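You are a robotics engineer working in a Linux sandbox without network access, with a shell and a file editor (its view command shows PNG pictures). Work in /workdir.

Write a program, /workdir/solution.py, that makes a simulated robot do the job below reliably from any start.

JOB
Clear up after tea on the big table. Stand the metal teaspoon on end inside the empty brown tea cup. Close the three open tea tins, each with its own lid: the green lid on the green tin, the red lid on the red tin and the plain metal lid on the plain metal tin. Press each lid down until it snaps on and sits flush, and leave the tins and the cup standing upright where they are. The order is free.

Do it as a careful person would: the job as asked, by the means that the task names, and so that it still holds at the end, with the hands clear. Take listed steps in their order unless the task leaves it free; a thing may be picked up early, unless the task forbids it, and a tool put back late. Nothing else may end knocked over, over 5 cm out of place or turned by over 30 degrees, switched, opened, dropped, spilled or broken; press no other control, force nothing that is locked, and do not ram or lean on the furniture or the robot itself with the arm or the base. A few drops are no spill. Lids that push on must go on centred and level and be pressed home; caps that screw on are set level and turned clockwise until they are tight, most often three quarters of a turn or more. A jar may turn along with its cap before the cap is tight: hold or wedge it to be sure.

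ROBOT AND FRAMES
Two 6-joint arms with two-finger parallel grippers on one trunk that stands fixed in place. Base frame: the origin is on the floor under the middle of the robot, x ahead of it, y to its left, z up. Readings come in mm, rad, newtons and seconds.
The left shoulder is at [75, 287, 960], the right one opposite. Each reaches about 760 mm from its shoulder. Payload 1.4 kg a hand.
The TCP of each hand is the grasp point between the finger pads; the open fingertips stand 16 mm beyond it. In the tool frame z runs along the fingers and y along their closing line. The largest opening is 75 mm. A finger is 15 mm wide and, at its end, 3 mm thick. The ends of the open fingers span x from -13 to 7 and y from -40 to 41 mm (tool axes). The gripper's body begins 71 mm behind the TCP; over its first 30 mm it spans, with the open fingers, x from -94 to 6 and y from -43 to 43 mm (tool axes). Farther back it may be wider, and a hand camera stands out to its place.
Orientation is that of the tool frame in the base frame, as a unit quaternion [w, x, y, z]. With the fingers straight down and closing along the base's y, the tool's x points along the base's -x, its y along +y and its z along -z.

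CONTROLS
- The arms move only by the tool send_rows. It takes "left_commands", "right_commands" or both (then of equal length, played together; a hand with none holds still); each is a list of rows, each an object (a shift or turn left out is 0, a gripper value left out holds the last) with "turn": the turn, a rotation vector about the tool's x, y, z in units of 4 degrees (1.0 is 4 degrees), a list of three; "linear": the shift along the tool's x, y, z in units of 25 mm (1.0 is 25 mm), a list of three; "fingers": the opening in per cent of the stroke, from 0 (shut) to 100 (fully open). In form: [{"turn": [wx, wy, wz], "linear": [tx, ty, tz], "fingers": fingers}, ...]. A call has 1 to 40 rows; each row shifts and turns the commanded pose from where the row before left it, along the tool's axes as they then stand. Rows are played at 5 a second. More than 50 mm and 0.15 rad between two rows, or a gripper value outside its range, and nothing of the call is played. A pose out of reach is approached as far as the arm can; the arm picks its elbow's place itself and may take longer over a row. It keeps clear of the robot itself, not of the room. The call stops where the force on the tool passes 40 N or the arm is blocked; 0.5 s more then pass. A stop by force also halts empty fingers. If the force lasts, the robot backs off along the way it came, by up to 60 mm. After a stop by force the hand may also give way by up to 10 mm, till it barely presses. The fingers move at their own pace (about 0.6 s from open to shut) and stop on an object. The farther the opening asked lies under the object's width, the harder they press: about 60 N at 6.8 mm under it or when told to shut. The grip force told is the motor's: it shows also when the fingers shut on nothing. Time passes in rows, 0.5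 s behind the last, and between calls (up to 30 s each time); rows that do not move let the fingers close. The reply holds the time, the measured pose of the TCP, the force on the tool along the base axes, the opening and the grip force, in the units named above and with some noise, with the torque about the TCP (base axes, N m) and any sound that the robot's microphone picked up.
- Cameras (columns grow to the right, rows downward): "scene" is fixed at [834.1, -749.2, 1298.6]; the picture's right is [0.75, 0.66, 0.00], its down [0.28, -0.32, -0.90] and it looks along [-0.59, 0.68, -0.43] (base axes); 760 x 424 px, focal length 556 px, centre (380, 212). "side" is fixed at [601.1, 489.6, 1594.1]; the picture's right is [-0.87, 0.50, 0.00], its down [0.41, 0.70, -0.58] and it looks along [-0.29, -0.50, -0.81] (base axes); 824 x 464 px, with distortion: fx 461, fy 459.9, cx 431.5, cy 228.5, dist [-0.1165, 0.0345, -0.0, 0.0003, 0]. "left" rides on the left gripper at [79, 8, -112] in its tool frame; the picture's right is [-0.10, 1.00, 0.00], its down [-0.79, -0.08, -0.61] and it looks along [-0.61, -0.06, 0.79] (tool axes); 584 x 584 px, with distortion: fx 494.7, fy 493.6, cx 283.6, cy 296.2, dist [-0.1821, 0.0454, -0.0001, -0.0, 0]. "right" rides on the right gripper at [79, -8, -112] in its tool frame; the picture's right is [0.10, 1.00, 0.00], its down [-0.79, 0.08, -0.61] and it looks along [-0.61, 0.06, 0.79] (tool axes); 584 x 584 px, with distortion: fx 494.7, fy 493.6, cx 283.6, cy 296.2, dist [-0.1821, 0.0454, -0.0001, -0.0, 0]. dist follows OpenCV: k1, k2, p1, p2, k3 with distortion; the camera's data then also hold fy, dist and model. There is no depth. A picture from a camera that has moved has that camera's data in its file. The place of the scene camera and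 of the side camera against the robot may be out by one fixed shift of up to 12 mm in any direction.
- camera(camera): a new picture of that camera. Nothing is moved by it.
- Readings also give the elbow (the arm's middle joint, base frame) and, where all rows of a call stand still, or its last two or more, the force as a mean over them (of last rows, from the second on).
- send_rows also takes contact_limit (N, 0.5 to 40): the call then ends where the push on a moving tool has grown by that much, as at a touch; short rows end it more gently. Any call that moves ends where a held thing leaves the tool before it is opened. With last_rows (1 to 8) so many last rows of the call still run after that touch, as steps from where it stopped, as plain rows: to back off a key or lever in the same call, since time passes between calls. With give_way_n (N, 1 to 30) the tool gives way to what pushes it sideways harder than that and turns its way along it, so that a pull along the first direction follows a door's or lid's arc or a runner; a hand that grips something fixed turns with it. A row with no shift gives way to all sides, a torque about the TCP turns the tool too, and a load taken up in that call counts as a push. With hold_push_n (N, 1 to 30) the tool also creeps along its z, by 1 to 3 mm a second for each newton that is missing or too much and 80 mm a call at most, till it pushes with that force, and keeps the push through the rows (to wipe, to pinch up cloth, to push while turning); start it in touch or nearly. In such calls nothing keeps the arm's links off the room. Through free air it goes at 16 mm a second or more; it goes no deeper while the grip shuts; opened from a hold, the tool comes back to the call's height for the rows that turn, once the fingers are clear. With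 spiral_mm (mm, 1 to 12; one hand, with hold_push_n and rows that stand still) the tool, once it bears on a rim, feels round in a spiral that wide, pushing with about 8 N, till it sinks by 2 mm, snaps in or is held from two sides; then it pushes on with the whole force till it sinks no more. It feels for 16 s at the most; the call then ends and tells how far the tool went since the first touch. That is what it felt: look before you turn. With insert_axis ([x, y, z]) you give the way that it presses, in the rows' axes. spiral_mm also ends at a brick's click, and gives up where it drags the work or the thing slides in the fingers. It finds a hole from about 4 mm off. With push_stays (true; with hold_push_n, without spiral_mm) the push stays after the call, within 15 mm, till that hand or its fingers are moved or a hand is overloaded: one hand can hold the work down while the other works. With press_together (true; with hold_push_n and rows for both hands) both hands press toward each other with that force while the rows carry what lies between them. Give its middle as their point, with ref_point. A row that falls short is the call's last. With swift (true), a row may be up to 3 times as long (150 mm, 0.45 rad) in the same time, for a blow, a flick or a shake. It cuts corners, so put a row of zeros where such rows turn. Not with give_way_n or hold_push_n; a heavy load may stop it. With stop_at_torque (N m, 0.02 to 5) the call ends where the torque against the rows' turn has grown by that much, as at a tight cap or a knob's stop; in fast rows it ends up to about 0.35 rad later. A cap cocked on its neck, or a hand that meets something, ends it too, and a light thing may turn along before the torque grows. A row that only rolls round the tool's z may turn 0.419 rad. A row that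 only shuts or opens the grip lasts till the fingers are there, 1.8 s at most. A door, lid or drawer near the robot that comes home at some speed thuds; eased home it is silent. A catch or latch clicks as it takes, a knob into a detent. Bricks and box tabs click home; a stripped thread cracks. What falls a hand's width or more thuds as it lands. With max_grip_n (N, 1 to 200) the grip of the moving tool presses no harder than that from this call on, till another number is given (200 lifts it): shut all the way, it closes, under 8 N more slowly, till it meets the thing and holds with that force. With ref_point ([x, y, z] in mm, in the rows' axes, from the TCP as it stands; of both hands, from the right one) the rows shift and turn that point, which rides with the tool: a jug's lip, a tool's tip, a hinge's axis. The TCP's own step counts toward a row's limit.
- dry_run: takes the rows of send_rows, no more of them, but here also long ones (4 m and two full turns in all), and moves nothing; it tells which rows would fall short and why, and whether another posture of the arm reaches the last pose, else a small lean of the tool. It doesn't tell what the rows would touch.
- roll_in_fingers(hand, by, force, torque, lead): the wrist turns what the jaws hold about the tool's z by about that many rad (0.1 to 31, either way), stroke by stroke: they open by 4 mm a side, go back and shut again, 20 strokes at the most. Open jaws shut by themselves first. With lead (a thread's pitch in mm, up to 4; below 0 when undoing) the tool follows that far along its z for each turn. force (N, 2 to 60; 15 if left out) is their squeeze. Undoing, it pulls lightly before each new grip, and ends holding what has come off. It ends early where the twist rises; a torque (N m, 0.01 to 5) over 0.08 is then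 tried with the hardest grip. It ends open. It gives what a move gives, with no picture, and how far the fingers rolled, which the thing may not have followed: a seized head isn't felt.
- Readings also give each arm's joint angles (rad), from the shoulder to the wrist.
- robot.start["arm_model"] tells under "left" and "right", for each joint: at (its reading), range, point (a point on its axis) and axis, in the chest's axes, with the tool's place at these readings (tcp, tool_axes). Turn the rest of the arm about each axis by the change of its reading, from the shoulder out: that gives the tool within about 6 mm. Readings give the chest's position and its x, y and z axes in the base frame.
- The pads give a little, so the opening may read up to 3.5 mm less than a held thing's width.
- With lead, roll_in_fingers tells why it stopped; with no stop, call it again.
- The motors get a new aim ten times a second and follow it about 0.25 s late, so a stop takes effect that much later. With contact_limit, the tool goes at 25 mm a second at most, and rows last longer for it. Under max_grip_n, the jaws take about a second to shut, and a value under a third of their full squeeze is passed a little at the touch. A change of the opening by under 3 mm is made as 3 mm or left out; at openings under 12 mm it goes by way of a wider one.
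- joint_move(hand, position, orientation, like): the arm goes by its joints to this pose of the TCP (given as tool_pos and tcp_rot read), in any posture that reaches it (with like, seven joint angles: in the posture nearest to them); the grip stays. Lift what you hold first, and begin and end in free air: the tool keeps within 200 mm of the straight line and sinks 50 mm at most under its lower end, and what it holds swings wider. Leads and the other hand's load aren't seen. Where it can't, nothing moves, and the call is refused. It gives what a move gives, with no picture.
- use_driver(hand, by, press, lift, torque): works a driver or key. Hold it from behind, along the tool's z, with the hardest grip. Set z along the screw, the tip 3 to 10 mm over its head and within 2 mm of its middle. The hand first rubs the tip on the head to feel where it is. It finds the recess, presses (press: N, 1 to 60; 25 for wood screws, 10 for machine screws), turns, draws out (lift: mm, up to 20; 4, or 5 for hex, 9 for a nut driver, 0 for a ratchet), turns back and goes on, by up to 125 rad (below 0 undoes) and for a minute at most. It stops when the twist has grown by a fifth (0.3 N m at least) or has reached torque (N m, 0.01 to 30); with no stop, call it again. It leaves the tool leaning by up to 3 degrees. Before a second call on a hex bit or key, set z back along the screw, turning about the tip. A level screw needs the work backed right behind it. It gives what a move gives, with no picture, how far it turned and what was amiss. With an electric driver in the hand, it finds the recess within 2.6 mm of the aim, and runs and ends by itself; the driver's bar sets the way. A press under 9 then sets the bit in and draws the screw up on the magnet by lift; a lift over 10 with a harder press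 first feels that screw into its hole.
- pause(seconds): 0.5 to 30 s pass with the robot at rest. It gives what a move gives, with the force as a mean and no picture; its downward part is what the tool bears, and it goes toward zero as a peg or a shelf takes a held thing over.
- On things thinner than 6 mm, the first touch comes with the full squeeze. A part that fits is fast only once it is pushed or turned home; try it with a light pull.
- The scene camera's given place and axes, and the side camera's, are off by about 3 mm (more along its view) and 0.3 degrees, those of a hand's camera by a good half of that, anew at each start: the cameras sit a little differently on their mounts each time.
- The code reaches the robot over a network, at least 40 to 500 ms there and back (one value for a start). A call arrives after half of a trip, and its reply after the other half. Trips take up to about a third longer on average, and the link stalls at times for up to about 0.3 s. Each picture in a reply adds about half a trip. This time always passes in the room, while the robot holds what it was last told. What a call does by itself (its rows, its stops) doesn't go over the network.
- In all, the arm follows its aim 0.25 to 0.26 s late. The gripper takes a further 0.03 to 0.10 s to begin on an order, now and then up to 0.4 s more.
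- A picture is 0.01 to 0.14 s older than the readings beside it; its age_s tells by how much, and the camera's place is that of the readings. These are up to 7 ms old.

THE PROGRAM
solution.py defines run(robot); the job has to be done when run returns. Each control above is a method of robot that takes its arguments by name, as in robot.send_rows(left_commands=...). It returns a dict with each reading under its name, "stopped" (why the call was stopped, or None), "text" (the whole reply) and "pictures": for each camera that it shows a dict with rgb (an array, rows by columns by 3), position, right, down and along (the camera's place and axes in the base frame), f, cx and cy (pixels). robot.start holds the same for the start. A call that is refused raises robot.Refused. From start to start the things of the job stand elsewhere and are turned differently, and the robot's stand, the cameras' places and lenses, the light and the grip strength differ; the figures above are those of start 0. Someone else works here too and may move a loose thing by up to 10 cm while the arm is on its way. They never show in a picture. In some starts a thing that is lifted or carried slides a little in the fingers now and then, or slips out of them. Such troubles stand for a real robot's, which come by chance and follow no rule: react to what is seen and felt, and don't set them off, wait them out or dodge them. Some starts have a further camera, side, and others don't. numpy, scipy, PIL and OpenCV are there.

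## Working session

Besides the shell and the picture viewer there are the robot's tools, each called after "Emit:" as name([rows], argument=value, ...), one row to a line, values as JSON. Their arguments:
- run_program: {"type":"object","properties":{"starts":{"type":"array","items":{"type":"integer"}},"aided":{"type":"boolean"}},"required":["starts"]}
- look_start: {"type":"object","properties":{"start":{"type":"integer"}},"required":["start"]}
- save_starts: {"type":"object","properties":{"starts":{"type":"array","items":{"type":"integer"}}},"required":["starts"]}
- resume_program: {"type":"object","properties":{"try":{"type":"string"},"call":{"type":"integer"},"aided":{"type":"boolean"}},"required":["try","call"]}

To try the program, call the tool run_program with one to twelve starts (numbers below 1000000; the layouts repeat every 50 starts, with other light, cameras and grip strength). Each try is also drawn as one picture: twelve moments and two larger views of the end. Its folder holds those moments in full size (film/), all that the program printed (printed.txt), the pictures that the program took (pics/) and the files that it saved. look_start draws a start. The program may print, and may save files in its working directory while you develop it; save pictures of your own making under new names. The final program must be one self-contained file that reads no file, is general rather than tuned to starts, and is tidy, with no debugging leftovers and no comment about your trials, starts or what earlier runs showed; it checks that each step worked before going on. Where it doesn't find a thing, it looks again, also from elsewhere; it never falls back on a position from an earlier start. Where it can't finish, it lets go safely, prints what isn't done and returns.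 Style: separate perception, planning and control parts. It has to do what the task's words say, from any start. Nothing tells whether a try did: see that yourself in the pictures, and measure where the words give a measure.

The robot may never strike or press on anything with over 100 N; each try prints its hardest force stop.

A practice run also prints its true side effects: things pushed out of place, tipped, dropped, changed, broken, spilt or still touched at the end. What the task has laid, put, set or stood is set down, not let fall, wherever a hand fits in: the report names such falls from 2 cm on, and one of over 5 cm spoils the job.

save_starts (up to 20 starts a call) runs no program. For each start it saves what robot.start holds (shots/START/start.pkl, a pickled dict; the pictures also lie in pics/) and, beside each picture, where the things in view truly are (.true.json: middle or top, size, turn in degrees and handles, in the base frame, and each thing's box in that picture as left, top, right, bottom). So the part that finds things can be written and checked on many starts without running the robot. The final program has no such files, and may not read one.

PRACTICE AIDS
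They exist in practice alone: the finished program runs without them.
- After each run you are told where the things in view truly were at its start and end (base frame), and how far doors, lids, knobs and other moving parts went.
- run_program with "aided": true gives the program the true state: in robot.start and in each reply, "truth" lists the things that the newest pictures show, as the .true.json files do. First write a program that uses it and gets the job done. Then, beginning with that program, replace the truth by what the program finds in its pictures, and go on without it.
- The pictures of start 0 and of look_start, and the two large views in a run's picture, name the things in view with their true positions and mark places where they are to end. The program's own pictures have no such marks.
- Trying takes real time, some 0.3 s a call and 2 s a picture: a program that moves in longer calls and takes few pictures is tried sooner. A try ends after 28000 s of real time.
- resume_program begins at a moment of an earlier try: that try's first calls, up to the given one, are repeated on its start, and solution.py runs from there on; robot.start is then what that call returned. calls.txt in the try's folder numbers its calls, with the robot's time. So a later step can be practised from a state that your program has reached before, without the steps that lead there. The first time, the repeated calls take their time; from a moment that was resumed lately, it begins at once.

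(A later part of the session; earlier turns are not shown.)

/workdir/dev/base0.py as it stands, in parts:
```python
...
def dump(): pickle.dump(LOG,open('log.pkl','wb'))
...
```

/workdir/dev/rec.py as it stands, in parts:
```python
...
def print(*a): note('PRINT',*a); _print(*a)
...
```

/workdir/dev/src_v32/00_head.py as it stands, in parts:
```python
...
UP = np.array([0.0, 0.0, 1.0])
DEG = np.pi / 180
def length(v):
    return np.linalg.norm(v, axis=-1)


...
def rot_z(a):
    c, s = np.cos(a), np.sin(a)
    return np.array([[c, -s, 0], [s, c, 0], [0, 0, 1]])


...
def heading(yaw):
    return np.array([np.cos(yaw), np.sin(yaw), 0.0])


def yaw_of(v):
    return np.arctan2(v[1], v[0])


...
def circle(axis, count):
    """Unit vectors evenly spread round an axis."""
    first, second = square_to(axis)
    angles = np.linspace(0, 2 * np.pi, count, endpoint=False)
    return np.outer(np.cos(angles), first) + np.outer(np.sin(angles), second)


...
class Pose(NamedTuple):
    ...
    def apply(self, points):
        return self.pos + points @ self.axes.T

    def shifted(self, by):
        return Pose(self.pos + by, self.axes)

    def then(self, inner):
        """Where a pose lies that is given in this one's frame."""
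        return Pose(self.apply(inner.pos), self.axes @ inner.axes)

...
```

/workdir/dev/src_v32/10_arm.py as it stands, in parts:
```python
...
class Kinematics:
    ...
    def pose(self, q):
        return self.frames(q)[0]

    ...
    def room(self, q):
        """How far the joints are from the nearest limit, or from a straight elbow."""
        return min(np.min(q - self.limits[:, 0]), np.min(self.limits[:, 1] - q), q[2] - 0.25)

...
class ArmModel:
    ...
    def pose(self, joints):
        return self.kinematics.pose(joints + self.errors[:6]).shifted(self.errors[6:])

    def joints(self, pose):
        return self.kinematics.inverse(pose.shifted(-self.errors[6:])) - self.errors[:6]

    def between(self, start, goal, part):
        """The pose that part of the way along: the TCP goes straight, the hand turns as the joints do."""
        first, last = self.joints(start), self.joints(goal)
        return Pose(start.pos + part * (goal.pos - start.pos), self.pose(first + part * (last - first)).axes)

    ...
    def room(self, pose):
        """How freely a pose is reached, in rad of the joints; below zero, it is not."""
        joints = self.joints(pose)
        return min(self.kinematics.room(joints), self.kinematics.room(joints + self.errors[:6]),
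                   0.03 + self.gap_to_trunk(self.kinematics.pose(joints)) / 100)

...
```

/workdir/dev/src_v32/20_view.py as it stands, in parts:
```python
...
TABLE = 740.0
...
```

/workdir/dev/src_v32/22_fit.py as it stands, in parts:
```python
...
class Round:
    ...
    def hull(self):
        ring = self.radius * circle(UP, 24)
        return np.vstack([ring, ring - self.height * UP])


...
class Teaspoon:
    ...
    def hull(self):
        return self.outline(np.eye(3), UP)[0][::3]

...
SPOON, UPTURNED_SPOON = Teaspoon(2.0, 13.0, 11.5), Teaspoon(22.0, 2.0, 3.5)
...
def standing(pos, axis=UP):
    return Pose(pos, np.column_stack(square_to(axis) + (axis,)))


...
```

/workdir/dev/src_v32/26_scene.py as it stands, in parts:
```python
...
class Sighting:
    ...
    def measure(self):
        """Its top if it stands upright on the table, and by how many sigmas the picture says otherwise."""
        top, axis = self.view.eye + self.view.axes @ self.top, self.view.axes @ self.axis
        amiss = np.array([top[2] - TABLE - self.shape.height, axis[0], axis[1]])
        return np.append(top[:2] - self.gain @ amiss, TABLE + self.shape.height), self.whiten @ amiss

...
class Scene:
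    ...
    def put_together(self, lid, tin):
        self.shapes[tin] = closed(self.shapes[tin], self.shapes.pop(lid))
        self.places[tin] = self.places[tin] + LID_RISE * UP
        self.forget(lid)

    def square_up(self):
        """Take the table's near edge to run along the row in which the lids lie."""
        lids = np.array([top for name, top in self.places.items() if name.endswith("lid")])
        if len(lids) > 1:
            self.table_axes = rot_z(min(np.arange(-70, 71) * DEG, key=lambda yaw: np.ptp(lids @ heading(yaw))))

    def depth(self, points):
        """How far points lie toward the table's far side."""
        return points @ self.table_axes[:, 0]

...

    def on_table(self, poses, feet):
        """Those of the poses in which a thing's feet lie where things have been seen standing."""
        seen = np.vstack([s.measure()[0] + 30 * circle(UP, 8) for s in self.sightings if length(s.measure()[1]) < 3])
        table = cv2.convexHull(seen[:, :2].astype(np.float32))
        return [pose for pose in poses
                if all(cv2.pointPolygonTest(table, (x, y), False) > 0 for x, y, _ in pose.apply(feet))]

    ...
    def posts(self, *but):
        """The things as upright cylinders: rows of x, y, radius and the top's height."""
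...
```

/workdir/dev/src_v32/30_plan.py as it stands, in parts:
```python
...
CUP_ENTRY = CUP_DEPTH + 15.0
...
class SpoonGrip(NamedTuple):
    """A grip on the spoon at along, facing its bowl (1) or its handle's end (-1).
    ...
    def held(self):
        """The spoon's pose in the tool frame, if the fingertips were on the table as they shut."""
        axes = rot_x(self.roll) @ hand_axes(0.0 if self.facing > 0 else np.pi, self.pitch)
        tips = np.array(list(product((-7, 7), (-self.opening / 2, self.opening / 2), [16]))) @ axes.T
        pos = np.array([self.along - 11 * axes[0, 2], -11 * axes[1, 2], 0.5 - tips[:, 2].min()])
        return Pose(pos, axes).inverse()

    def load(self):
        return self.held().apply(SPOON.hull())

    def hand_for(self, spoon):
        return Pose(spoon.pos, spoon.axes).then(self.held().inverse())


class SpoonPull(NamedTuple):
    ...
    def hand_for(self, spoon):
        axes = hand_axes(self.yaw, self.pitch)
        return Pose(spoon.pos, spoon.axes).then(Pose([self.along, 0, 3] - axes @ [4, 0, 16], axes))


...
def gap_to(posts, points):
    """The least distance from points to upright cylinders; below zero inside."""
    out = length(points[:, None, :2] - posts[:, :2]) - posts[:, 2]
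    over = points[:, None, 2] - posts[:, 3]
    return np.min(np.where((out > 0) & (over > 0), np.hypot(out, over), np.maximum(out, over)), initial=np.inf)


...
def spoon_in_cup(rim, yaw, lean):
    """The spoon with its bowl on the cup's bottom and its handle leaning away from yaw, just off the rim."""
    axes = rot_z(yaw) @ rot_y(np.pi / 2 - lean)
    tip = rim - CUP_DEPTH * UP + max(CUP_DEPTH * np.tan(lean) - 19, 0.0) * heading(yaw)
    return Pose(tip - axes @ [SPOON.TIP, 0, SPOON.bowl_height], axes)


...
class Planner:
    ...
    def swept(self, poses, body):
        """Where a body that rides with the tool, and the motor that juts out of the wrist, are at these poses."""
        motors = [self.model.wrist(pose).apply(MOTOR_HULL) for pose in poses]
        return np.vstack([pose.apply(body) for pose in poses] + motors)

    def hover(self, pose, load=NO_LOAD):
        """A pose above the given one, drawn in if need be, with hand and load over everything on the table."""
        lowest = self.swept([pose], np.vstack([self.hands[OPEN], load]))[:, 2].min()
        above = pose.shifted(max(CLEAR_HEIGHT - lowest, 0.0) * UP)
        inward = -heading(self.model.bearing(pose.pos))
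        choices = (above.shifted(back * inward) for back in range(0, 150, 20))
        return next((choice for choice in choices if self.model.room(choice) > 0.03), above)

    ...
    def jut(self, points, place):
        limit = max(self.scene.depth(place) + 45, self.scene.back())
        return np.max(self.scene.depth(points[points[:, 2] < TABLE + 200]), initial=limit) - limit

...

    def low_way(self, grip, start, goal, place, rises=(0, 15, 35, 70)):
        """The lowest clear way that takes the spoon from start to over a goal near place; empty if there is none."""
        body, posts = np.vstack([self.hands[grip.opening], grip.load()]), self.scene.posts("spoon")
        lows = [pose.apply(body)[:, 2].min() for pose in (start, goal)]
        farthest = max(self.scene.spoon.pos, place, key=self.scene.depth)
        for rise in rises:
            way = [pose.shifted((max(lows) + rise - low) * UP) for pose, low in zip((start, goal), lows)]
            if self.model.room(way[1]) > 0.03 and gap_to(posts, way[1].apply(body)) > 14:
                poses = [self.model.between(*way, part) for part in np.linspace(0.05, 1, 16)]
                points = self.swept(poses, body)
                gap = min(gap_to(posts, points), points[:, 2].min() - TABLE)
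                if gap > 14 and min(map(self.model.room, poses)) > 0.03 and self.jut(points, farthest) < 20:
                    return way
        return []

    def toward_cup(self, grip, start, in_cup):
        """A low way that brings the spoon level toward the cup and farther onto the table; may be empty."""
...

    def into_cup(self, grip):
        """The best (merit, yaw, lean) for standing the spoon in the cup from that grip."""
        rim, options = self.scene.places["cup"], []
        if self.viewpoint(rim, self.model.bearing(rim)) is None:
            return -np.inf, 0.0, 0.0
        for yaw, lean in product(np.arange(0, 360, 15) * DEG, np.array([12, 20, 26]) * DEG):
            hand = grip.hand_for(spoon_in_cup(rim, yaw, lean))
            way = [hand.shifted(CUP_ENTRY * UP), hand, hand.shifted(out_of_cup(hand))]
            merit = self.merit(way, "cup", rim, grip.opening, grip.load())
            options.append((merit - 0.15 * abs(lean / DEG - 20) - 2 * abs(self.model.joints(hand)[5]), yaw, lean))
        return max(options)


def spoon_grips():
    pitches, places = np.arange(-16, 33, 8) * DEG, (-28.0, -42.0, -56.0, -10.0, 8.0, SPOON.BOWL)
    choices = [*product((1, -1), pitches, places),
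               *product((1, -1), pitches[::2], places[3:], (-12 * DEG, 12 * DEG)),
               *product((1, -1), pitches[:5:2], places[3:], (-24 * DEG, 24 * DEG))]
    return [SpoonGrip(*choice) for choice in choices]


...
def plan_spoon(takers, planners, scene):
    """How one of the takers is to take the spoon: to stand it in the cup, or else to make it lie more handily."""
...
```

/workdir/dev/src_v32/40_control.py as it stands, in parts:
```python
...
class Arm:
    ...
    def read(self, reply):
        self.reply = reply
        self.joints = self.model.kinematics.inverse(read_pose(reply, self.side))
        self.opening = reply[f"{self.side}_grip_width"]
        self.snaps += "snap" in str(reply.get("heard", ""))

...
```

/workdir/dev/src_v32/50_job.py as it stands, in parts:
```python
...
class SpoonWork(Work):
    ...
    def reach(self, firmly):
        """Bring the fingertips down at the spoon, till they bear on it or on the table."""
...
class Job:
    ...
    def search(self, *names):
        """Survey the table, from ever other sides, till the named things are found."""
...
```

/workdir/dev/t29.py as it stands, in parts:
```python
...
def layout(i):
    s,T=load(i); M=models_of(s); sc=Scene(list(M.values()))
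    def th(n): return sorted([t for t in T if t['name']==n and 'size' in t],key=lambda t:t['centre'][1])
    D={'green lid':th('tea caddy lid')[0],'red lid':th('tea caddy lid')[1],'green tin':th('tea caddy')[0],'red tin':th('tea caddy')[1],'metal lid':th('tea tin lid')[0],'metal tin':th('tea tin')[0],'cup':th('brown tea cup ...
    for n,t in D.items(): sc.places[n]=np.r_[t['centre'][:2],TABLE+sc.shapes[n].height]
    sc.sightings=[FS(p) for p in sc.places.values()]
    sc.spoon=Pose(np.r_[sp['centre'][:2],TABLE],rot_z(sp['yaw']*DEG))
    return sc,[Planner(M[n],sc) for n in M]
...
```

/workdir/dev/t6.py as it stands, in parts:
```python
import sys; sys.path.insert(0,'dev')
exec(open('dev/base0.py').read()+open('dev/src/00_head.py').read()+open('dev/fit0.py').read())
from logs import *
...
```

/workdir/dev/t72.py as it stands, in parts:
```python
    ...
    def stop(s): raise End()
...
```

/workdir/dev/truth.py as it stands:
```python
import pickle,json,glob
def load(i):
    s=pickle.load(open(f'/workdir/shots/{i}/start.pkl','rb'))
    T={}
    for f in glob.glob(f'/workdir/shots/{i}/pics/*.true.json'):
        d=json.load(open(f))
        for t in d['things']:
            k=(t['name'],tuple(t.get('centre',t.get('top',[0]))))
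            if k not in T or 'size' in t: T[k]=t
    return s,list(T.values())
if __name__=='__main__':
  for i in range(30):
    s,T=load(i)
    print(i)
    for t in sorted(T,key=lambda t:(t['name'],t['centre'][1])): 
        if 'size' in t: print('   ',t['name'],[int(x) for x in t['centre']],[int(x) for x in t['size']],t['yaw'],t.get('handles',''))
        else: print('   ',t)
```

```bash
cd /workdir && cat dev/t29.py | head -60; echo; cat dev/t98.py; grep -n -A26 "^class Spoon\|^SPOON" dev/src/2*.py | head -70
```

```text
exec(open('/workdir/dev/lib.py').read())
from truth import load
rng=np.random.default_rng(1)
class FS:
    def __init__(s,p): s.p=p
    def measure(s): return s.p,np.zeros(3)
def layout(i):
    s,T=load(i); M=models_of(s); sc=Scene(list(M.values()))
    def th(n): return sorted([t for t in T if t['name']==n and 'size' in t],key=lambda t:t['centre'][1])
    D={'green lid':th('tea caddy lid')[0],'red lid':th('tea caddy lid')[1],'green tin':th('tea caddy')[0],'red tin':th('tea caddy')[1],'metal lid':th('tea tin lid')[0],'metal tin':th('tea tin')[0],'cup':th('brown tea cup')[0]}; sp=th('teaspoon')[0]
    for n,t in D.items(): sc.places[n]=np.r_[t['centre'][:2],TABLE+sc.shapes[n].height]
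    sc.sightings=[FS(p) for p in sc.places.values()]
    sc.spoon=Pose(np.r_[sp['centre'][:2],TABLE],rot_z(sp['yaw']*DEG))
    return sc,[Planner(M[n],sc) for n in M]
def shift():
    return rng.uniform(55,100)*heading(rng.uniform(0,2*np.pi))
def desc(p,sc): return f"{p.merit:.0f}{p.side[:1]}"+(f"({p.grip.facing},{p.grip.pitch/DEG:.0f},{p.grip.along:.0f})" if p.grip else '')+('L' if p.lay_at else '')
if __name__=='__main__':
  for i in range(int(sys.argv[1]),30,2):
    sc,P=layout(i)
    for c in ('green','red','metal'): sc.put_together(c+' lid',c+' tin')
    s0=sc.spoon; t0=time.time(); o=[desc(plan_spoon(P,sc),sc)]; t1=time.time()-t0
    while len(o)<5:
        sc.spoon=s0.shifted(shift() if (i,len(o))!=(11,1) else np.array([68,-3,0.]))
        pts=sc.spoon.apply(SPOON.hull())
        if gap_to(sc.posts('spoon'),pts)<8 or pts[:,0].min()<270: continue
        p=plan_spoon(P,sc); o.append(desc(p,sc)+(f' @{sc.spoon.pos[:2].round()}' if p.merit<3 else ''))
    print(i,' | '.join(o),f'{t1:.0f}s',flush=True)

import sys
src=open('/workdir/dev/t29.py').read().split("if __name__")[0]
lib=open('/workdir/dev/lib.py').read().replace("/workdir/dev/src/","/workdir/dev/%s/"%sys.argv[1])
exec(lib); exec(src.split('\n',1)[1])
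from multiprocessing import Pool
def one(i):
    sc,P=layout(i); sc.square_up(); out={}; t=time.time()
    todo=list(COLOURS)
    while todo:
        plans={c:max(p.plan_lid(c+' lid',c+' tin') for p in P) for c in todo}
        c=max(plans,key=lambda c:plans[c].merit); out[c]=tuple(plans[c]); todo.remove(c); sc.put_together(c+' lid',c+' tin')
    t1=time.time()
    p=plan_spoon(P,P,sc); out['spoon']=(p.merit,p.side,tuple(p.grip) if p.grip else None,p.lay_at is not None)
    out['t']=(t1-t,time.time()-t1)
    if p.lay_at is not None:
        sc.spoon=p.lay_at; p=plan_spoon(P,P,sc)
    pl=[q for q in P if q.model.side==p.side][0]
    out['cup']=(p.lay_at is not None,)+tuple(pl.into_cup(p.grip))+(tuple(p.grip),p.side)
    return out
if __name__=='__main__':
    with Pool(2) as Q: pickle.dump(Q.map(one,range(50),1),open('/tmp/plans_%s.pkl'%sys.argv[1],'wb'))
dev/src/22_fit.py:106:SPOON, UPTURNED_SPOON = Teaspoon(2.0, 13.0, 11.5), Teaspoon(22.0, 2.0, 3.5)
dev/src/22_fit.py-107-LID_RISE = 4.0
dev/src/22_fit.py-108-
dev/src/22_fit.py-109-
dev/src/22_fit.py-110-@dataclass
dev/src/22_fit.py-111-class Fix:
dev/src/22_fit.py-112-    """A fitted pose: how well the edges match, what part of them is in view, and the covariance."""
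dev/src/22_fit.py-113-    pos: np.ndarray
dev/src/22_fit.py-114-    axes: np.ndarray
dev/src/22_fit.py-115-    score: float
dev/src/22_fit.py-116-    seen: float
dev/src/22_fit.py-117-    spread: np.ndarray
dev/src/22_fit.py-118-
dev/src/22_fit.py-119-    @property
dev/src/22_fit.py-120-    def axis(self):
dev/src/22_fit.py-121-        return self.axes[:, 2]
dev/src/22_fit.py-122-
dev/src/22_fit.py-123-
dev/src/22_fit.py-124-def standing(pos, axis=UP):
dev/src/22_fit.py-125-    return Pose(pos, np.column_stack(square_to(axis) + (axis,)))
dev/src/22_fit.py-126-
dev/src/22_fit.py-127-
dev/src/22_fit.py-128-def edges_near(view, points, tangents, reach):
dev/src/22_fit.py-129-    """For each point: its pixel and normal, and the places and strengths of the edges along the normal."""
dev/src/22_fit.py-130-    pixels = view.project(points)
dev/src/22_fit.py-131-    along = unit(view.project(points + 0.3 * tangents) - pixels)
dev/src/22_fit.py-132-    normals = along[:, ::-1] * [1, -1]
```

```bash
cd /workdir && sed -n 60,106p dev/src/22_fit.py; cat dev/lib.py | head -30; cat > dev/t101.py <<'E'
import sys
exec(open('/workdir/dev/t29.py').read().split("if __name__")[0])
from multiprocessing import Pool
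def case(i,k):
    sc,P=layout(i); sc.square_up(); edge=sc.depth(sc.places['red lid'])-100
    for c in ('green','red','metal'): sc.put_together(c+' lid',c+' tin')
    rg=np.random.default_rng(i*10+k); s0=sc.spoon
    while k:
        sc.spoon=s0.shifted(rg.uniform(40,100)*heading(rg.uniform(0,7))); pts=sc.spoon.apply(SPOON.hull())
        if gap_to(sc.posts('spoon'),pts)>8 and sc.depth(pts).min()>edge+10: break
    return sc,P,edge
def one(a):
    sc,P,edge=case(*a); legs=[]
    for n in range(3):
        p=plan_spoon(P,P,sc)
        if p.grip is None: return None
        legs.append((sc.spoon,p.side,type(p.grip).__name__,tuple(p.grip),p.lay_at))
        if not p.lay_at: break
        sc.spoon=p.lay_at
    return [((s.pos,s.axes),a,b,c,d and (d.pos,d.axes)) for s,a,b,c,d in legs]
if __name__=='__main__':
    A=[(i,k) for i in range(50) for k in range(2)]
    with Pool(2) as Q: pickle.dump(dict(zip(A,Q.map(one,A,1))),open('/tmp/legs.pkl','wb'))
E
time OMP_NUM_THREADS=1 OPENBLAS_NUM_THREADS=1 timeout 570 python dev/t101.py
```

```text
    neck_height: float
    bowl_height: float

    END, NECK, BOWL, TIP = -70.0, 20.0, 47.5, 70.0

    def spine(self, x):
        """Points on the middle line of the handle."""
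        return np.stack([x, 0 * x, np.interp(x, (self.END, self.NECK), (self.end_height, self.neck_height))], axis=-1)

    def lines(self):
        """The two sides of the handle, its end, and the bowl's rim."""
        x = np.linspace(self.END + 4, self.NECK, 24)
        half = np.outer(np.interp(x, (self.END, self.END + 22, self.NECK), (4.3, 4.3, 2.0)), [0, 1, 0])
        end = np.array([[self.END + 1, y, self.end_height] for y in (-1.5, 1.5)])
        angles = np.linspace(-2.7, 2.7, 30)
        bowl = np.stack([self.BOWL + (self.TIP - self.BOWL) * np.cos(angles),
                         14 * np.sin(angles) * (1 - 0.12 * np.cos(angles)), self.bowl_height + 0 * angles], axis=1)
        return [self.spine(x) + half, self.spine(x) - half, end, bowl]

    def outline(self, axes, toward):
        lines = [line @ axes.T for line in self.lines()]
        return np.vstack(lines), np.vstack([unit(np.gradient(line, axis=0)) for line in lines])

    def hull(self):
        return self.outline(np.eye(3), UP)[0][::3]

    def surround(self):
        """Points on the table about a centimetre outside the outline."""
        x = np.linspace(self.END, self.TIP, 15)
        half = np.interp(x, (self.END, self.NECK, self.BOWL, self.TIP), (13, 13, 24, 18))
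        ends = list(product((self.END - 10, self.TIP + 12), (-5, 0, 5), [4]))
        return np.vstack([np.column_stack([x, side * half, 4 + 0 * x]) for side in (-1, 1)] + [ends])


CADDY_LID = Round(28.0, 37.4, rims=((36.75, 0.2),), bands=((37.4, 27.0),), walls=(((37.4, 3.0), (37.4, 26.0)),),
                  skin=((10, 0), (20, 0), (30, 0), (37, 8), (37, 18)), least_score=0.75)
METAL_LID = Round(28.0, 36.5, rims=((35.5, 0.2),), bands=((36.5, 27.2),), walls=(((36.5, 3.0), (36.5, 26.0)),),
                  skin=((10, 0), (20, 0), (30, 0)))
CADDY = Round(109.0, 36.0, rims=((33.6, 0.2),), bands=((33.6, 23.2), (35.9, 24.1), (35.9, 26.1)),
              walls=(((33.6, 3.0), (33.6, 20.0)), ((35.9, 31.0), (35.9, 102.0))),
              skin=((36, 31), (36, 40), (36, 50), (36, 60), (36, 68)))
METAL_TIN = Round(131.0, 36.0, rims=((32.6, 0.2),), bands=((32.7, 23.7), (35.8, 31.3), (35.8, 124.0)),
                  walls=(((32.7, 3.0), (32.7, 20.0)), ((35.8, 38.0), (35.8, 118.0))),
                  skin=((36, 40), (36, 55), (36, 70), (36, 85)))
CUP = Round(78.0, 34.0, rims=((33.8, 0.0), (29.6, 0.0)), bands=((33.5, 4.2), (33.5, 8.2)),
            walls=(((33.5, 12.0), (31.4, 52.0)),), skin=((10, 0), (20, 0), (32, 20), (31, 35)))
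SPOON, UPTURNED_SPOON = Teaspoon(2.0, 13.0, 11.5), Teaspoon(22.0, 2.0, 3.5)
import sys,glob,pickle,time
sys.path.insert(0,'/workdir/dev')
for _f in sorted(glob.glob('/workdir/dev/src/*.py')): exec(compile(open(_f).read(),_f,'exec'))
from logs import *
def note(*a): pass
np.set_printoptions(precision=2, suppress=True, linewidth=200)
def q2R(q): return Rotation.from_quat([q[1],q[2],q[3],q[0]]).as_matrix()
def models_of(s): return {n:ArmModel(s,n) for n in ('left','right')}
def true_things(tr):
    out={}
    for base,names in (('tea caddy',('green tin','red tin')),('tea caddy lid',('green lid','red lid'))):
        for t in tr:
            if t['name']==base and 'size' in t: out.setdefault(base,[]).append(t)
    one={'tea tin':'metal tin','tea tin lid':'metal lid','brown tea cup':'cup','teaspoon':'spoon'}
    res=[(one[t['name']],t) for t in tr if t['name'] in one and 'size' in t]
    for base,kind in (('tea caddy','tin'),('tea caddy lid','lid')):
        for t in out.get(base,[]): res.append((('green ' if t['centre'][1]<-70 else 'red ')+kind,t))
    return dict(res)
def views_of(path):
    L=readlog(path); M=models_of(L[0][2]); out=[]
    for name,k,r,tag in L:
        if 'left_tool_pos' in r: last=r
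        if name!='camera': continue
        for n,p in r['pictures'].items():
            if n in M:
                v=View(p,M[n],last[n+'_grip_width']); v.rgb=p['rgb']; v.tag=tag; v.arm=n; v.truth=true_things(r.get('truth') or []); v.last=last
                out.append(v)
    return M,out
def true_calibrate(M,V,skip=('cup',)):
    S=[]
real	3m28.783s
user	6m46.396s
sys	0m0.259s
```

```bash
cd /workdir && cat > dev/t102.py <<'E'
import sys
exec(open('/workdir/dev/t101.py').read().split("def one")[0])
LEGS=pickle.load(open('/tmp/legs.pkl','rb'))
def samples(pl,way):
    out=[]
    for a,b in zip(way,way[1:]):
        n=int(max(length(b.pos-a.pos)/10,np.abs(pl.model.joints(a)-pl.model.joints(b)).max()/0.05))+1
        out+=[pl.model.between(a,b,t) for t in np.linspace(0,1,n+1)[1:]]
    return out
def danger(sc,edge,grip,pose):
    sp=pose.then(grip.held()); h=sp.pos[2]-TABLE
    d=sc.depth(sp.apply(np.outer([0,SPOON.END*1.5],[1,0,0]))).min()-edge
    return 1/(1+np.exp((d-0.6*h)/(8+0.15*h))),h,d
def carry(pl,grip,at,spoon,over):
    goal=grip.hand_for(spoon).shifted(over*UP); w=pl.low_way(grip,at,goal,spoon.pos)
    return (w or [pl.hover(at,grip.load()),pl.hover(goal,grip.load())])+[goal]
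def one(a):
    sc,P,edge=case(*a); res=[]
    for s,side,kind,g,lay in LEGS[a] or []:
        if kind!='SpoonGrip': continue
        sc.spoon=Pose(*s); grip=SpoonGrip(*g); pl=[q for q in P if q.model.side==side][0]
        start=grip.hand_for(sc.spoon).shifted(25*UP); t=time.time()
        if lay: way=[start]+carry(pl,grip,start,Pose(*lay),25.); tag='lay'
        else:
            m,yaw,lean=pl.into_cup(grip); ic=spoon_in_cup(sc.places['cup'],yaw,lean); t=time.time()
            w=pl.toward_cup(grip,start,ic); way=[start]+w; way+=carry(pl,grip,way[-1],ic,CUP_ENTRY); tag='cup' if w else 'STAY'
        t=time.time()-t; S=samples(pl,way); D=np.array([danger(sc,edge,grip,p) for p in S])
        body=np.vstack([pl.hands[grip.opening],grip.load()]); gap=gap_to(sc.posts('spoon','cup'),pl.swept(S[3:],body))
        res.append((a,tag,D[:,0].sum(),D[:,0].max(),len(S),(D[:,1]>70).sum(),gap,t,sc.depth(sc.spoon.pos)-edge,yaw_of((sc.table_axes.T@sc.spoon.axes)[:,0])/DEG,grip.pitch/DEG,min(map(pl.model.room,S))))
    return res
if __name__=='__main__':
    with Pool(2) as Q: R=sum(Q.map(one,list(LEGS),1),[])
    pickle.dump(R,open('/tmp/carry_%s.pkl'%sys.argv[1],'wb'))
    for tag in ('lay','cup','STAY'):
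        X=np.array([r[2:] for r in R if r[1]==tag]).reshape(-1,10)
        if len(X): print(tag,len(X),'sum %.1f max %.2f n %.0f high %.0f'%tuple(X[:,:4].mean(0)),'gap min %.0f'%X[:,4].min(),'t %.1f/%.1f'%(X[:,5].mean(),X[:,5].max()),'room %.3f'%X[:,9].min())
    for r in sorted(R,key=lambda r:-r[2])[:int(sys.argv[2])]: print(r[0],r[1],'sum %.1f max %.2f n %d high %d gap %.0f t %.1f edge %.0f yaw %.0f pitch %.0f'%r[2:11])
E
time OMP_NUM_THREADS=1 OPENBLAS_NUM_THREADS=1 timeout 570 python dev/t102.py old 22
```

```text
lay 58 sum 5.9 max 0.17 n 39 high 11 gap min -7 t 0.0/0.0 room -0.060
cup 57 sum 8.0 max 0.43 n 68 high 31 gap min 14 t 0.3/0.5 room 0.025
STAY 43 sum 25.2 max 0.64 n 65 high 61 gap min 12 t 0.4/1.1 room -0.204
(48, 1) STAY sum 66.3 max 0.98 n 75 high 71 gap 44 t 0.5 edge 96 yaw 17 pitch 32
(19, 0) lay sum 62.5 max 0.97 n 86 high 76 gap 41 t 0.0 edge 82 yaw 91 pitch -16
(37, 0) STAY sum 61.2 max 0.96 n 88 high 84 gap 27 t 0.8 edge 64 yaw 50 pitch 24
(23, 1) STAY sum 50.5 max 0.87 n 96 high 92 gap 46 t 0.4 edge 111 yaw 60 pitch 32
(22, 0) lay sum 44.7 max 0.98 n 76 high 65 gap 31 t 0.0 edge 83 yaw 119 pitch -16
(37, 1) STAY sum 42.2 max 0.77 n 85 high 81 gap 28 t 0.4 edge 123 yaw 50 pitch 16
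(34, 0) cup sum 42.0 max 0.71 n 90 high 30 gap 16 t 0.3 edge 90 yaw -90 pitch 32
(39, 1) STAY sum 41.6 max 0.93 n 89 high 84 gap 57 t 0.8 edge 142 yaw 30 pitch 24
(44, 0) STAY sum 40.7 max 0.75 n 79 high 75 gap 24 t 0.5 edge 67 yaw -108 pitch 32
(23, 0) lay sum 36.4 max 0.90 n 78 high 67 gap 19 t 0.0 edge 98 yaw 113 pitch -16
(49, 0) STAY sum 36.2 max 0.93 n 53 high 49 gap 22 t 0.2 edge 94 yaw -89 pitch 24
(31, 1) STAY sum 35.8 max 0.69 n 90 high 86 gap 48 t 0.5 edge 101 yaw -136 pitch 0
(17, 0) STAY sum 34.9 max 0.78 n 74 high 70 gap 27 t 0.4 edge 87 yaw -120 pitch 24
(10, 1) STAY sum 34.3 max 0.63 n 93 high 89 gap 57 t 0.3 edge 94 yaw -130 pitch 8
(34, 1) STAY sum 33.9 max 0.90 n 53 high 49 gap 25 t 0.3 edge 98 yaw -90 pitch 32
(12, 0) lay sum 32.8 max 0.82 n 56 high 47 gap 33 t 0.0 edge 80 yaw -166 pitch 24
(33, 1) STAY sum 32.7 max 0.76 n 73 high 69 gap 46 t 0.6 edge 107 yaw -90 pitch 32
(3, 1) STAY sum 32.1 max 0.84 n 56 high 52 gap 15 t 0.2 edge 103 yaw -90 pitch 8
(10, 0) STAY sum 31.2 max 0.70 n 78 high 74 gap 48 t 0.3 edge 94 yaw -90 pitch 32
(7, 1) STAY sum 31.0 max 0.79 n 65 high 61 gap 19 t 0.3 edge 107 yaw -90 pitch 24
(41, 0) STAY sum 30.7 max 0.82 n 56 high 52 gap 26 t 0.3 edge 89 yaw -90 pitch 8
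(39, 0) lay sum 29.0 max 0.58 n 88 high 79 gap -7 t 0.0 edge 163 yaw 87 pitch 32
real	0m25.471s
user	0m49.324s
sys	0m0.357s
```

```bash
cd /workdir && cat > dev/t103.py <<'E'
import sys,glob,re,os,pickle
import numpy as np
from scipy.spatial.transform import Rotation as Ro
np.set_printoptions(precision=0,suppress=True,linewidth=220,legacy='1.25')
for d in sorted(glob.glob('runs/*/')):
    if not os.path.exists(d+'log.pkl') or 'left the tool' not in open(d+'printed.txt').read() or 'forced' in open(d+'printed.txt').read(): continue
    L=pickle.load(open(d+'log.pkl','rb')); N=open(d+'notes.txt').read().split('\n') if os.path.exists(d+'notes.txt') else []
    for i,(n,k,r,_) in enumerate(L):
        if 'left the tool' in str(r.get('stopped')):
            side='left' if 'left hand' in r['stopped'] else 'right'
            w,x,y,z=r[side+'_tcp_rot']; A=Ro.from_quat([x,y,z,w]).as_matrix(); p=np.array(r[side+'_tool_pos'])
            plan=[l for l in N if 'plan spoon' in l and int(l[1:l.index(']')])<=i]
            m=plan and re.search(r'facing=(-?\d), pitch=([-\d.e]+), along=([-\d.]+)',plan[-1].replace('np.float64(','').replace('),',','))
            after=None
            for j in range(i+1,len(L)):
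                t=[t for t in L[j][2].get('truth') or [] if 'spoon' in t['name'] and 'centre' in t]
                if t and L[j][0]=='camera': after=np.array(t[0]['centre']); break
            if after is None:
                for l in N:
                    if 'spot spoon' in l and int(l[1:l.index(']')])>i: after=np.array([float(v) for v in re.search(r'spoon \[(.*?)\]',l).group(1).split()]); break
            if not m or after is None: print(d,p,'?',after); continue
            f,pitch,al=int(m.group(1)),float(m.group(2)),float(m.group(3))
            ax=f*A@np.array([-np.cos(pitch),0,np.sin(pitch)]); c=p+11*A[:,2]-al*ax; h=ax[:2]/np.linalg.norm(ax[:2]); dd=(after-c)[:2]
            print(d[5:-1],'h %.0f'%(c[2]-740),'tilt %.0f'%np.degrees(np.arcsin(-ax[2])),'f',f,'p %.0f'%np.degrees(pitch),'al',al,'toward bowl %.0f aside %.0f'%(dd@h,dd@[-h[1],h[0]]),'z %.0f'%after[2])
E
python dev/t103.py
```

```text
014_start12 h 152 tilt -1 f 1 p 8 al -42.0 toward bowl -44 aside -0 z 747
014_start12 h 228 tilt -0 f 1 p 8 al -42.0 toward bowl 46 aside -60 z 747
014_start8 h 30 tilt 2 f 1 p 16 al -42.0 toward bowl -5 aside -6 z 747
runs/015_start12/ [444. 120. 904.] ? None
023_start50 h 189 tilt 34 f 1 p 16 al -42.0 toward bowl -117 aside -1 z 748
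023_start71 h 198 tilt 35 f 1 p 24 al -28.0 toward bowl 18 aside -119 z 7
025_start12 h 109 tilt -2 f 1 p 8 al -42.0 toward bowl -22 aside 4 z 747
025_start71 h 154 tilt 10 f 1 p 24 al -28.0 toward bowl -85 aside 12 z 747
028_start85 h 22 tilt 5 f 1 p 24 al -28.0 toward bowl -3 aside -8 z 747
029_start335 h 114 tilt 1 f 1 p 24 al -28.0 toward bowl -43 aside -5 z 747
031_start80 h 131 tilt -1 f 1 p 32 al -28.0 toward bowl -60 aside -3 z 748
033_start146 h 27 tilt 4 f 1 p 24 al -28.0 toward bowl 17 aside -29 z 747
040_start83 h 32 tilt -3 f -1 p 16 al -10.0 toward bowl -8 aside 7 z 747
043_start324 h 34 tilt -3 f 1 p 16 al -42.0 toward bowl -33 aside -8 z 747
046_start404 h 146 tilt -1 f 1 p 24 al -42.0 toward bowl -46 aside 1 z 747
047_start36 h 28 tilt -2 f -1 p -16 al 47.5 toward bowl 1 aside 10 z 747
047_start41 h 41 tilt 4 f -1 p 16 al 47.5 toward bowl 10 aside 0 z 747
050_start440 h 172 tilt -1 f -1 p 32 al 8.0 toward bowl -70 aside 44 z 747
051_start440 h 165 tilt 0 f -1 p 32 al 8.0 toward bowl -80 aside 4 z 748
```

```bash
cd /workdir && python - <<'E'
import re
p='dev/src/30_plan.py'; s=open(p).read()
a=s.index("    def low_way(self"); b=s.index("    def into_cup(self")
s=s[:a]+s[b:]
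new='''class SpoonRoute:
    """The way on which to carry the spoon: low and well inside the table, so that a slip does little harm."""

    GAP = 14.0
    HEIGHTS = (25.0, 55.0, 110.0)
    RISES = (120.0, 80.0, 50.0, 20.0, 0.0)

    def __init__(self, planner, grip, start, goal):
        self.planner, self.model, self.scene = planner, planner.model, planner.scene
        self.held, self.body = grip.held(), np.vstack([planner.hands[grip.opening], grip.load()])
        self.posts, self.front = self.scene.posts("spoon"), self.scene.front()
        ends = np.array([pose.then(self.held).pos for pose in (start, goal)])
        self.farthest = max(ends, key=self.scene.depth)
        over_start, over_goal = ([end.shifted(rise * UP) for rise in self.RISES] for end in (start, goal))
        over_start, over_goal = ([pose for pose in poses if self.model.room(pose) > 0.03] for poses in (over_start, over_goal))
        between = [pose for pose in map(grip.hand_for, self.lattice(ends)) if self.is_clear([pose])]
        self.stops = over_start[::-1] + between + over_goal

    def lattice(self, ends):
        """Level poses of the spoon in the space round the two ends of the way."""
        corners = np.sort(ends @ self.scene.table_axes, axis=0)
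        deep = np.arange(corners[0, 0] - 50, corners[1, 0] + 51, 25)
        wide = np.arange(corners[0, 1] - 50, corners[1, 1] + 51, 50)
        for x, y, height, yaw in product(deep, wide, self.HEIGHTS, np.arange(0, 360, 30) * DEG):
            yield Pose(self.scene.table_axes @ [x, y, TABLE + height], self.scene.table_axes @ rot_z(yaw))

    def is_clear(self, poses):
        if any(self.model.room(pose) < 0.03 for pose in poses):
            return False
        points = self.planner.swept(poses, self.body)
        gap = min(gap_to(self.posts, points), points[:, 2].min() - TABLE)
        return gap > self.GAP and self.planner.jut(points, self.farthest) < 20

    def hazard(self, hand):
        """How ill a slip would end. The higher its fall, the farther the spoon skids, most toward its handle's end."""
        spoon = hand.then(self.held)
        fall = spoon.pos[2] - TABLE
        lands = self.scene.depth(spoon.apply(np.outer([0, -35 - 0.4 * fall], [1, 0, 0]))).min() - 0.4 * fall
        return 1 + fall / 40 + (max(self.front - lands, 0.0) / 20) ** 2

    def find(self):
        """The poses to go through, or none. A leg is only checked when the best way so far leads over it."""
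        places = np.array([stop.pos for stop in self.stops])
        joints = np.array([self.model.joints(stop) for stop in self.stops])
        hazards = np.array([self.hazard(stop) for stop in self.stops])
        spans = np.maximum(cdist(places, places) / 30, cdist(joints, joints, "chebyshev") / 0.09) + 2
        costs = np.where(spans < 30, spans * (hazards + hazards[:, None]) / 2, np.inf)
        checked = set()
        self.n = 0
        while len(checked) < 1500:
            self.n += 1
            totals, onward = dijkstra(costs.T, indices=len(places) - 1, return_predecessors=True)
            if np.isinf(totals[0]):
                break
            way = [0]
            while onward[way[-1]] >= 0:
                way.append(onward[way[-1]])
            legs = set(zip(way, way[1:])) - checked
            if not legs:
                return [self.stops[stop] for stop in way[1:]]
            for a, b in legs:
                poses = [self.model.between(self.stops[a], self.stops[b], part) for part in np.linspace(0, 1, int(spans[a, b]) + 2)[1:]]
                upright = length(places[a, :2] - places[b, :2]) < 1e-6 and (a == 0 or b == len(places) - 1)
                costs[a, b] = spans[a, b] * np.mean([self.hazard(pose) for pose in poses]) if upright or self.is_clear(poses) else np.inf
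            checked |= legs
        return []


def spoon_grips():'''
s=s.replace("def spoon_grips():",new,1)
open(p,'w').write(s)
p='dev/src/00_head.py'; s=open(p).read()
s=s.replace("from scipy.spatial.transform","from scipy.sparse.csgraph import dijkstra\nfrom scipy.spatial.distance import cdist\nfrom scipy.spatial.transform")
open(p,'w').write(s)
p='dev/src/26_scene.py'; s=open(p).read()
s=s.replace('''    def on_table(self, poses, feet):
        """Those of the poses in which a thing's feet lie where things have been seen standing."""
        seen = np.vstack([s.measure()[0] + 30 * circle(UP, 8) for s in self.sightings if length(s.measure()[1]) < 3])
        table = cv2.convexHull(seen[:, :2].astype(np.float32))
''','''    def footprints(self):
        """Points over which the table is known to reach, since things have been seen standing there."""
        return np.vstack([s.measure()[0] + 30 * circle(UP, 8) for s in self.sightings if length(s.measure()[1]) < 3])

    def front(self):
        return self.depth(self.footprints()).min()

    def on_table(self, poses, feet):
        """Those of the poses in which a thing's feet lie where the table is known to reach."""
        table = cv2.convexHull(self.footprints()[:, :2].astype(np.float32))
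''')
open(p,'w').write(s)
s=open('dev/t102.py').read()
s=s.replace('''    goal=grip.hand_for(spoon).shifted(over*UP); w=pl.low_way(grip,at,goal,spoon.pos)
    return (w or [pl.hover(at,grip.load()),pl.hover(goal,grip.load())])+[goal]''','''    goal=grip.hand_for(spoon).shifted(over*UP); t=time.time(); R=SpoonRoute(pl,grip,at,goal); t1=time.time(); w=R.find()
    if len(sys.argv)>3: print(len(R.stops),R.n,len(w),'%.1f %.1f'%(t1-t,time.time()-t1),flush=True)
    return w or [pl.hover(at,grip.load()),pl.hover(goal,grip.load()),goal]''')
s=s.replace("w=pl.toward_cup(grip,start,ic); way=[start]+w; way+=carry(pl,grip,way[-1],ic,CUP_ENTRY); tag='cup' if w else 'STAY'","way=[start]+carry(pl,grip,start,ic,CUP_ENTRY); tag='cup'")
s=s.replace("list(LEGS)","list(LEGS)[:int(os.environ.get('N',100))]").replace("import sys","import sys,os",1)
open('dev/t104.py','w').write(s)
E
time N=6 OMP_NUM_THREADS=1 OPENBLAS_NUM_THREADS=1 timeout 570 python dev/t104.py new 10 v
```

```text
218 2 1 0.2 0.0
196 2 1 0.2 0.0
730 20 2 0.7 0.5
265 2 1 0.1 0.0
969 20 2 0.9 0.7
274 32 2 0.2 0.5
492 294 5 0.6 5.1
441 66 2 0.4 1.0
706 56 3 0.6 1.4
759 182 4 0.7 5.1
lay 4 sum 0.4 max 0.06 n 30 high 0 gap min 18 t 0.3/0.7 room 0.232
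cup 6 sum 7.2 max 0.32 n 54 high 26 gap min 13 t 3.0/5.8 room 0.096
(0, 0) cup sum 15.2 max 0.64 n 67 high 18 gap 13 t 5.7 edge 138 yaw 0 pitch 32
(1, 1) cup sum 11.9 max 0.49 n 95 high 25 gap 16 t 5.8 edge 108 yaw 60 pitch 32
(2, 1) cup sum 7.8 max 0.35 n 46 high 29 gap 47 t 2.0 edge 68 yaw -63 pitch 32
(2, 0) cup sum 6.5 max 0.35 n 34 high 24 gap 63 t 1.4 edge 107 yaw -63 pitch 32
(0, 0) lay sum 1.3 max 0.18 n 33 high 0 gap 18 t 0.2 edge 138 yaw 91 pitch 8
(0, 1) cup sum 1.3 max 0.06 n 43 high 30 gap 24 t 1.2 edge 110 yaw 60 pitch 24
(1, 0) cup sum 0.6 max 0.05 n 40 high 28 gap 25 t 1.6 edge 81 yaw -90 pitch 32
(0, 1) lay sum 0.1 max 0.03 n 11 high 0 gap 48 t 0.2 edge 80 yaw 91 pitch 0
(1, 0) lay sum 0.1 max 0.00 n 29 high 0 gap 21 t 0.2 edge 81 yaw -177 pitch 8
(1, 1) lay sum 0.1 max 0.03 n 45 high 0 gap 21 t 0.7 edge 108 yaw -177 pitch 24
real	0m10.762s
user	0m19.032s
sys	0m1.103s
```

```bash
cd /workdir && time OMP_NUM_THREADS=1 OPENBLAS_NUM_THREADS=1 timeout 570 python dev/t104.py new 16; cat > dev/t105.py <<'E'
import pickle,numpy as np,sys
A=pickle.load(open('/tmp/carry_old.pkl','rb')); B=pickle.load(open('/tmp/carry_%s.pkl'%sys.argv[1],'rb'))
for n,X in (('old',A),('new',B)):
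    D=np.array([r[2:] for r in X]); print(n,'danger sum/case %.1f'%(D[:,0].sum()/100),'mean-per-sample %.3f'%np.mean(D[:,0]/D[:,2]),'max>0.6:',(D[:,1]>0.6).sum(),'n %.0f high %.0f'%(D[:,2].sum()/100,D[:,3].sum()/100),'gap pct',np.percentile(D[:,4],[0,5,25,50]).round(),'t',np.percentile(D[:,5],[50,90,100]).round(1))
print('worse',[(a[0],a[1],round(a[2]),round(b[2])) for a,b in zip(A,B) if b[2]>a[2]+3])
print('tight',[(b[0],b[1],round(b[6]),round(b[11],2)) for b in B if b[6]<12 or b[11]<0.02])
E
python dev/t105.py new
```

```text
lay 58 sum 2.7 max 0.08 n 33 high 2 gap min 10 t 1.1/20.3 room 0.031
cup 100 sum 10.4 max 0.45 n 58 high 26 gap min 13 t 4.0/23.4 room -0.115
(22, 0) lay sum 61.4 max 0.98 n 89 high 80 gap 55 t 20.3 edge 83 yaw 119 pitch -16
(34, 1) cup sum 35.8 max 0.87 n 75 high 26 gap 22 t 3.6 edge 98 yaw -90 pitch 32
(44, 0) cup sum 34.0 max 0.77 n 99 high 19 gap 20 t 7.6 edge 67 yaw -108 pitch 32
(23, 0) lay sum 33.9 max 0.98 n 66 high 0 gap 14 t 13.8 edge 98 yaw 113 pitch -16
(49, 0) cup sum 33.3 max 0.94 n 53 high 21 gap 23 t 4.8 edge 94 yaw -89 pitch 24
(3, 1) cup sum 32.1 max 0.68 n 88 high 22 gap 15 t 6.2 edge 103 yaw -90 pitch 8
(19, 0) lay sum 29.8 max 0.91 n 74 high 0 gap 16 t 2.6 edge 82 yaw 91 pitch -16
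(34, 0) cup sum 28.8 max 0.89 n 54 high 23 gap 21 t 4.4 edge 90 yaw -90 pitch 32
(35, 0) cup sum 27.3 max 0.93 n 46 high 35 gap 22 t 2.2 edge 78 yaw 23 pitch 24
(37, 0) cup sum 26.9 max 0.79 n 78 high 21 gap 26 t 2.3 edge 64 yaw 50 pitch 24
(35, 1) cup sum 26.3 max 0.94 n 44 high 35 gap 25 t 2.5 edge 75 yaw 23 pitch 24
(44, 1) cup sum 24.8 max 0.68 n 94 high 28 gap 14 t 2.8 edge 110 yaw -90 pitch 32
(42, 0) cup sum 23.0 max 0.77 n 84 high 20 gap 17 t 3.5 edge 89 yaw -90 pitch 24
(23, 1) cup sum 22.9 max 0.85 n 79 high 21 gap 18 t 2.5 edge 111 yaw 60 pitch 32
(8, 0) cup sum 22.5 max 0.76 n 88 high 20 gap 22 t 6.9 edge 76 yaw -90 pitch 24
(11, 0) cup sum 22.0 max 0.75 n 89 high 32 gap 20 t 4.5 edge 118 yaw -90 pitch 32
old danger sum/case 18.8 mean-per-sample 0.175 max>0.6: 52 n 89 high 51 gap pct [-7. 14. 17. 23.] t [0.2 0.5 1.1]
new danger sum/case 12.0 mean-per-sample 0.121 max>0.6: 39 n 78 high 27 gap pct [10. 14. 16. 22.] t [ 1.6  7.3 23.4]
worse [((4, 1), 'cup', 3, 9), ((7, 0), 'cup', 11, 19), ((8, 0), 'cup', 18, 23), ((11, 0), 'STAY', 17, 22), ((18, 0), 'cup', 9, 13), ((22, 0), 'lay', 45, 61), ((25, 1), 'cup', 5, 15), ((32, 1), 'cup', 6, 10), ((35, 0), 'cup', 21, 27), ((35, 1), 'cup', 21, 26), ((36, 0), 'cup', 8, 14), ((36, 1), 'cup', 7, 13), ((41, 1), 'cup', 7, 13), ((42, 1), 'STAY', 14, 18), ((43, 1), 'STAY', 17, 21)]
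tight [((22, 1), 'lay', 12, np.float64(0.46)), ((42, 1), 'lay', 10, np.float64(0.63)), ((48, 1), 'cup', 17, np.float64(-0.11))]
real	4m0.568s
user	7m40.267s
sys	0m8.355s
```

```bash
cd /workdir && cat > dev/t106.py <<'E'
import json,numpy as np,cv2
for f,pts in (('184_left',[(0,262),(190,0)]),('207_left',[(292,78),(10,125),(575,72)])):
    c=json.load(open('runs/057_start900/pics/%s.json'%f)); K=np.array([[c.get('fx',c.get('f')),0,c['cx']],[0,c.get('fy'),c['cy']],[0,0,1]])
    for u in pts:
        x,y=cv2.undistortPoints(np.array([[u]],float),K,np.array(c['dist']))[0,0]; d=x*np.array(c['right'])+y*np.array(c['down'])+np.array(c['along']); p=np.array(c['position'])
        print(f,(p+d*(740-p[2])/d[2]).round())
E
python dev/t106.py
```

```text
184_left [ 301. -316.  740.]
184_left [302.  -1. 740.]
207_left [305. 281. 740.]
207_left [313.  62. 740.]
207_left [309. 488. 740.]
```

```bash
cd /workdir && cat > solution.py <<'E'
def run(robot):
    s = robot.start
    print({k: v for k, v in s.items() if k in ("left_tool_pos", "left_tcp_rot", "left_grip_width", "stopped", "heard", "time_s")})
    for cam in ("left", "scene"):
        r = robot.camera(camera=cam)
        print(r.get("heard"), [(t["name"], t["centre"], t.get("tilt")) for t in r["truth"] if "spoon" in t["name"] and "centre" in t])
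E
```

```text
(no output)
```

Emit:
resume_program(try="057_start900", call=167, aided=true)

```text
start 900: the program ran to its end; ended at 296 s after 2 calls; force stops 0; side effects: teaspoon on the floor; picture: runs/059_start900/film.png
truly, at the start (base frame, mm): tea caddy middle [542.0, -261.0, 794.0], turned -133.0 degrees; tea caddy middle [521.0, 68.0, 794.0], turned 67.0 degrees; tea tin middle [540.0, -119.0, 805.0], turned -172.0 degrees; teaspoon middle [438.0, -45.0, 747.0], turned 91.0 degrees; brown tea cup middle [484.0, 301.0, 779.0], turned -99.0 degrees; tea caddy lid middle [400.0, 90.0, 754.0], turned 90.0 degrees; tea tin lid middle [390.0, -170.0, 754.0], turned 90.0 degrees; tea caddy lid middle [400.0, -290.0, 754.0], turned 90.0 degrees
truly, at the end (base frame, mm): tea caddy middle [540.0, -262.0, 794.0], turned -130.0 degrees; tea caddy middle [516.0, 69.0, 794.0], turned 66.0 degrees; tea tin middle [538.0, -120.0, 805.0], turned -173.0 degrees; teaspoon middle [321.0, -55.0, 715.0], turned 5.0 degrees; brown tea cup middle [484.0, 301.0, 779.0], turned -99.0 degrees; tea caddy lid middle [516.0, 69.0, 839.0], turned 112.0 degrees; tea tin lid middle [538.0, -120.0, 861.0], turned 90.0 degrees; tea caddy lid middle [540.0, -262.0, 839.0], turned 90.0 degrees; green tea cup middle [650.0, -110.0, 779.0], turned 90.0 degrees; sesame mortar middle [680.0, 40.0, 772.0], turned 90.0 degrees; pestle middle [680.0, 146.0, 753.0], turned 91.0 degrees; coffee mill crank middle [690.0, 203.0, 907.0], turned to -0.0 degrees (shut 0.0, open 360.0); takoyaki griddle switch middle [611.0, -390.0, 770.0], turned to -0.0 degrees (shut 0.0, open 20.0); takoyaki griddle middle [700.0, -320.0, 775.0], turned -90.0 degrees; coffee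 mill drawer middle [680.0, 260.0, 765.0], slid to -0.0 (shut 0.0, open 70.0); coffee mill middle [690.0, 260.0, 808.0], turned -90.0 degrees
truly, parts that move: takoyaki griddle switch turns from 0 (shut) to 20 (open) degrees: -0 at the start, -0 to -0 on the way, -0 at the end; coffee mill crank turns from 0 (shut) to 360 (open) degrees: -0 at the start, -0 to -0 on the way, -0 at the end; coffee mill drawer slides from 0 (shut) to 70 (open) mm: -0 at the start, -0 to -0 on the way, -0 at the end; pickle press screw turns from 0 (shut) to 2160 (open) degrees: 0 at the start, 0 to 0 on the way, 0 at the end; pickle press spindle slides from 0 (shut) to 121 (open) mm: 0 at the start, 0 to 0 on the way, 0 at the end; pickle press plate slides from 0 (shut) to 25 (open) mm: -0 at the start, -0 to -0 on the way, -0 at the end; kitchen timer start key slides from 0 (shut) to 3 (open) mm: -0 at the start, -0 to -0 on the way, -0 at the end; kitchen timer seconds key slides from 0 (shut) to 3 (open) mm: -0 at the start, -0 to -0 on the way, -0 at the end
{'stopped': 'stopped in row 7 (left hand): the held thing left the tool; the commanded pose is now the measured one', 'time_s': 295.5, 'left_tool_pos': [396.9, -31.7, 874.6], 'left_tcp_rot': [0.248, -0.022, 0.968, 0.016], 'left_grip_width': 0.0}
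None [('teaspoon', [313.0, -48.0, 726.0], 37)]
None [('teaspoon', [316.0, -57.0, 717.0], 68)]
```

```bash
cd /workdir && cp dev/final_v32.py solution.py; ls -d runs/059*; ls runs/059*/pics | tail
```

```text
runs/059_start900
202_left.json
202_left.png
203_scene.json
203_scene.png
```

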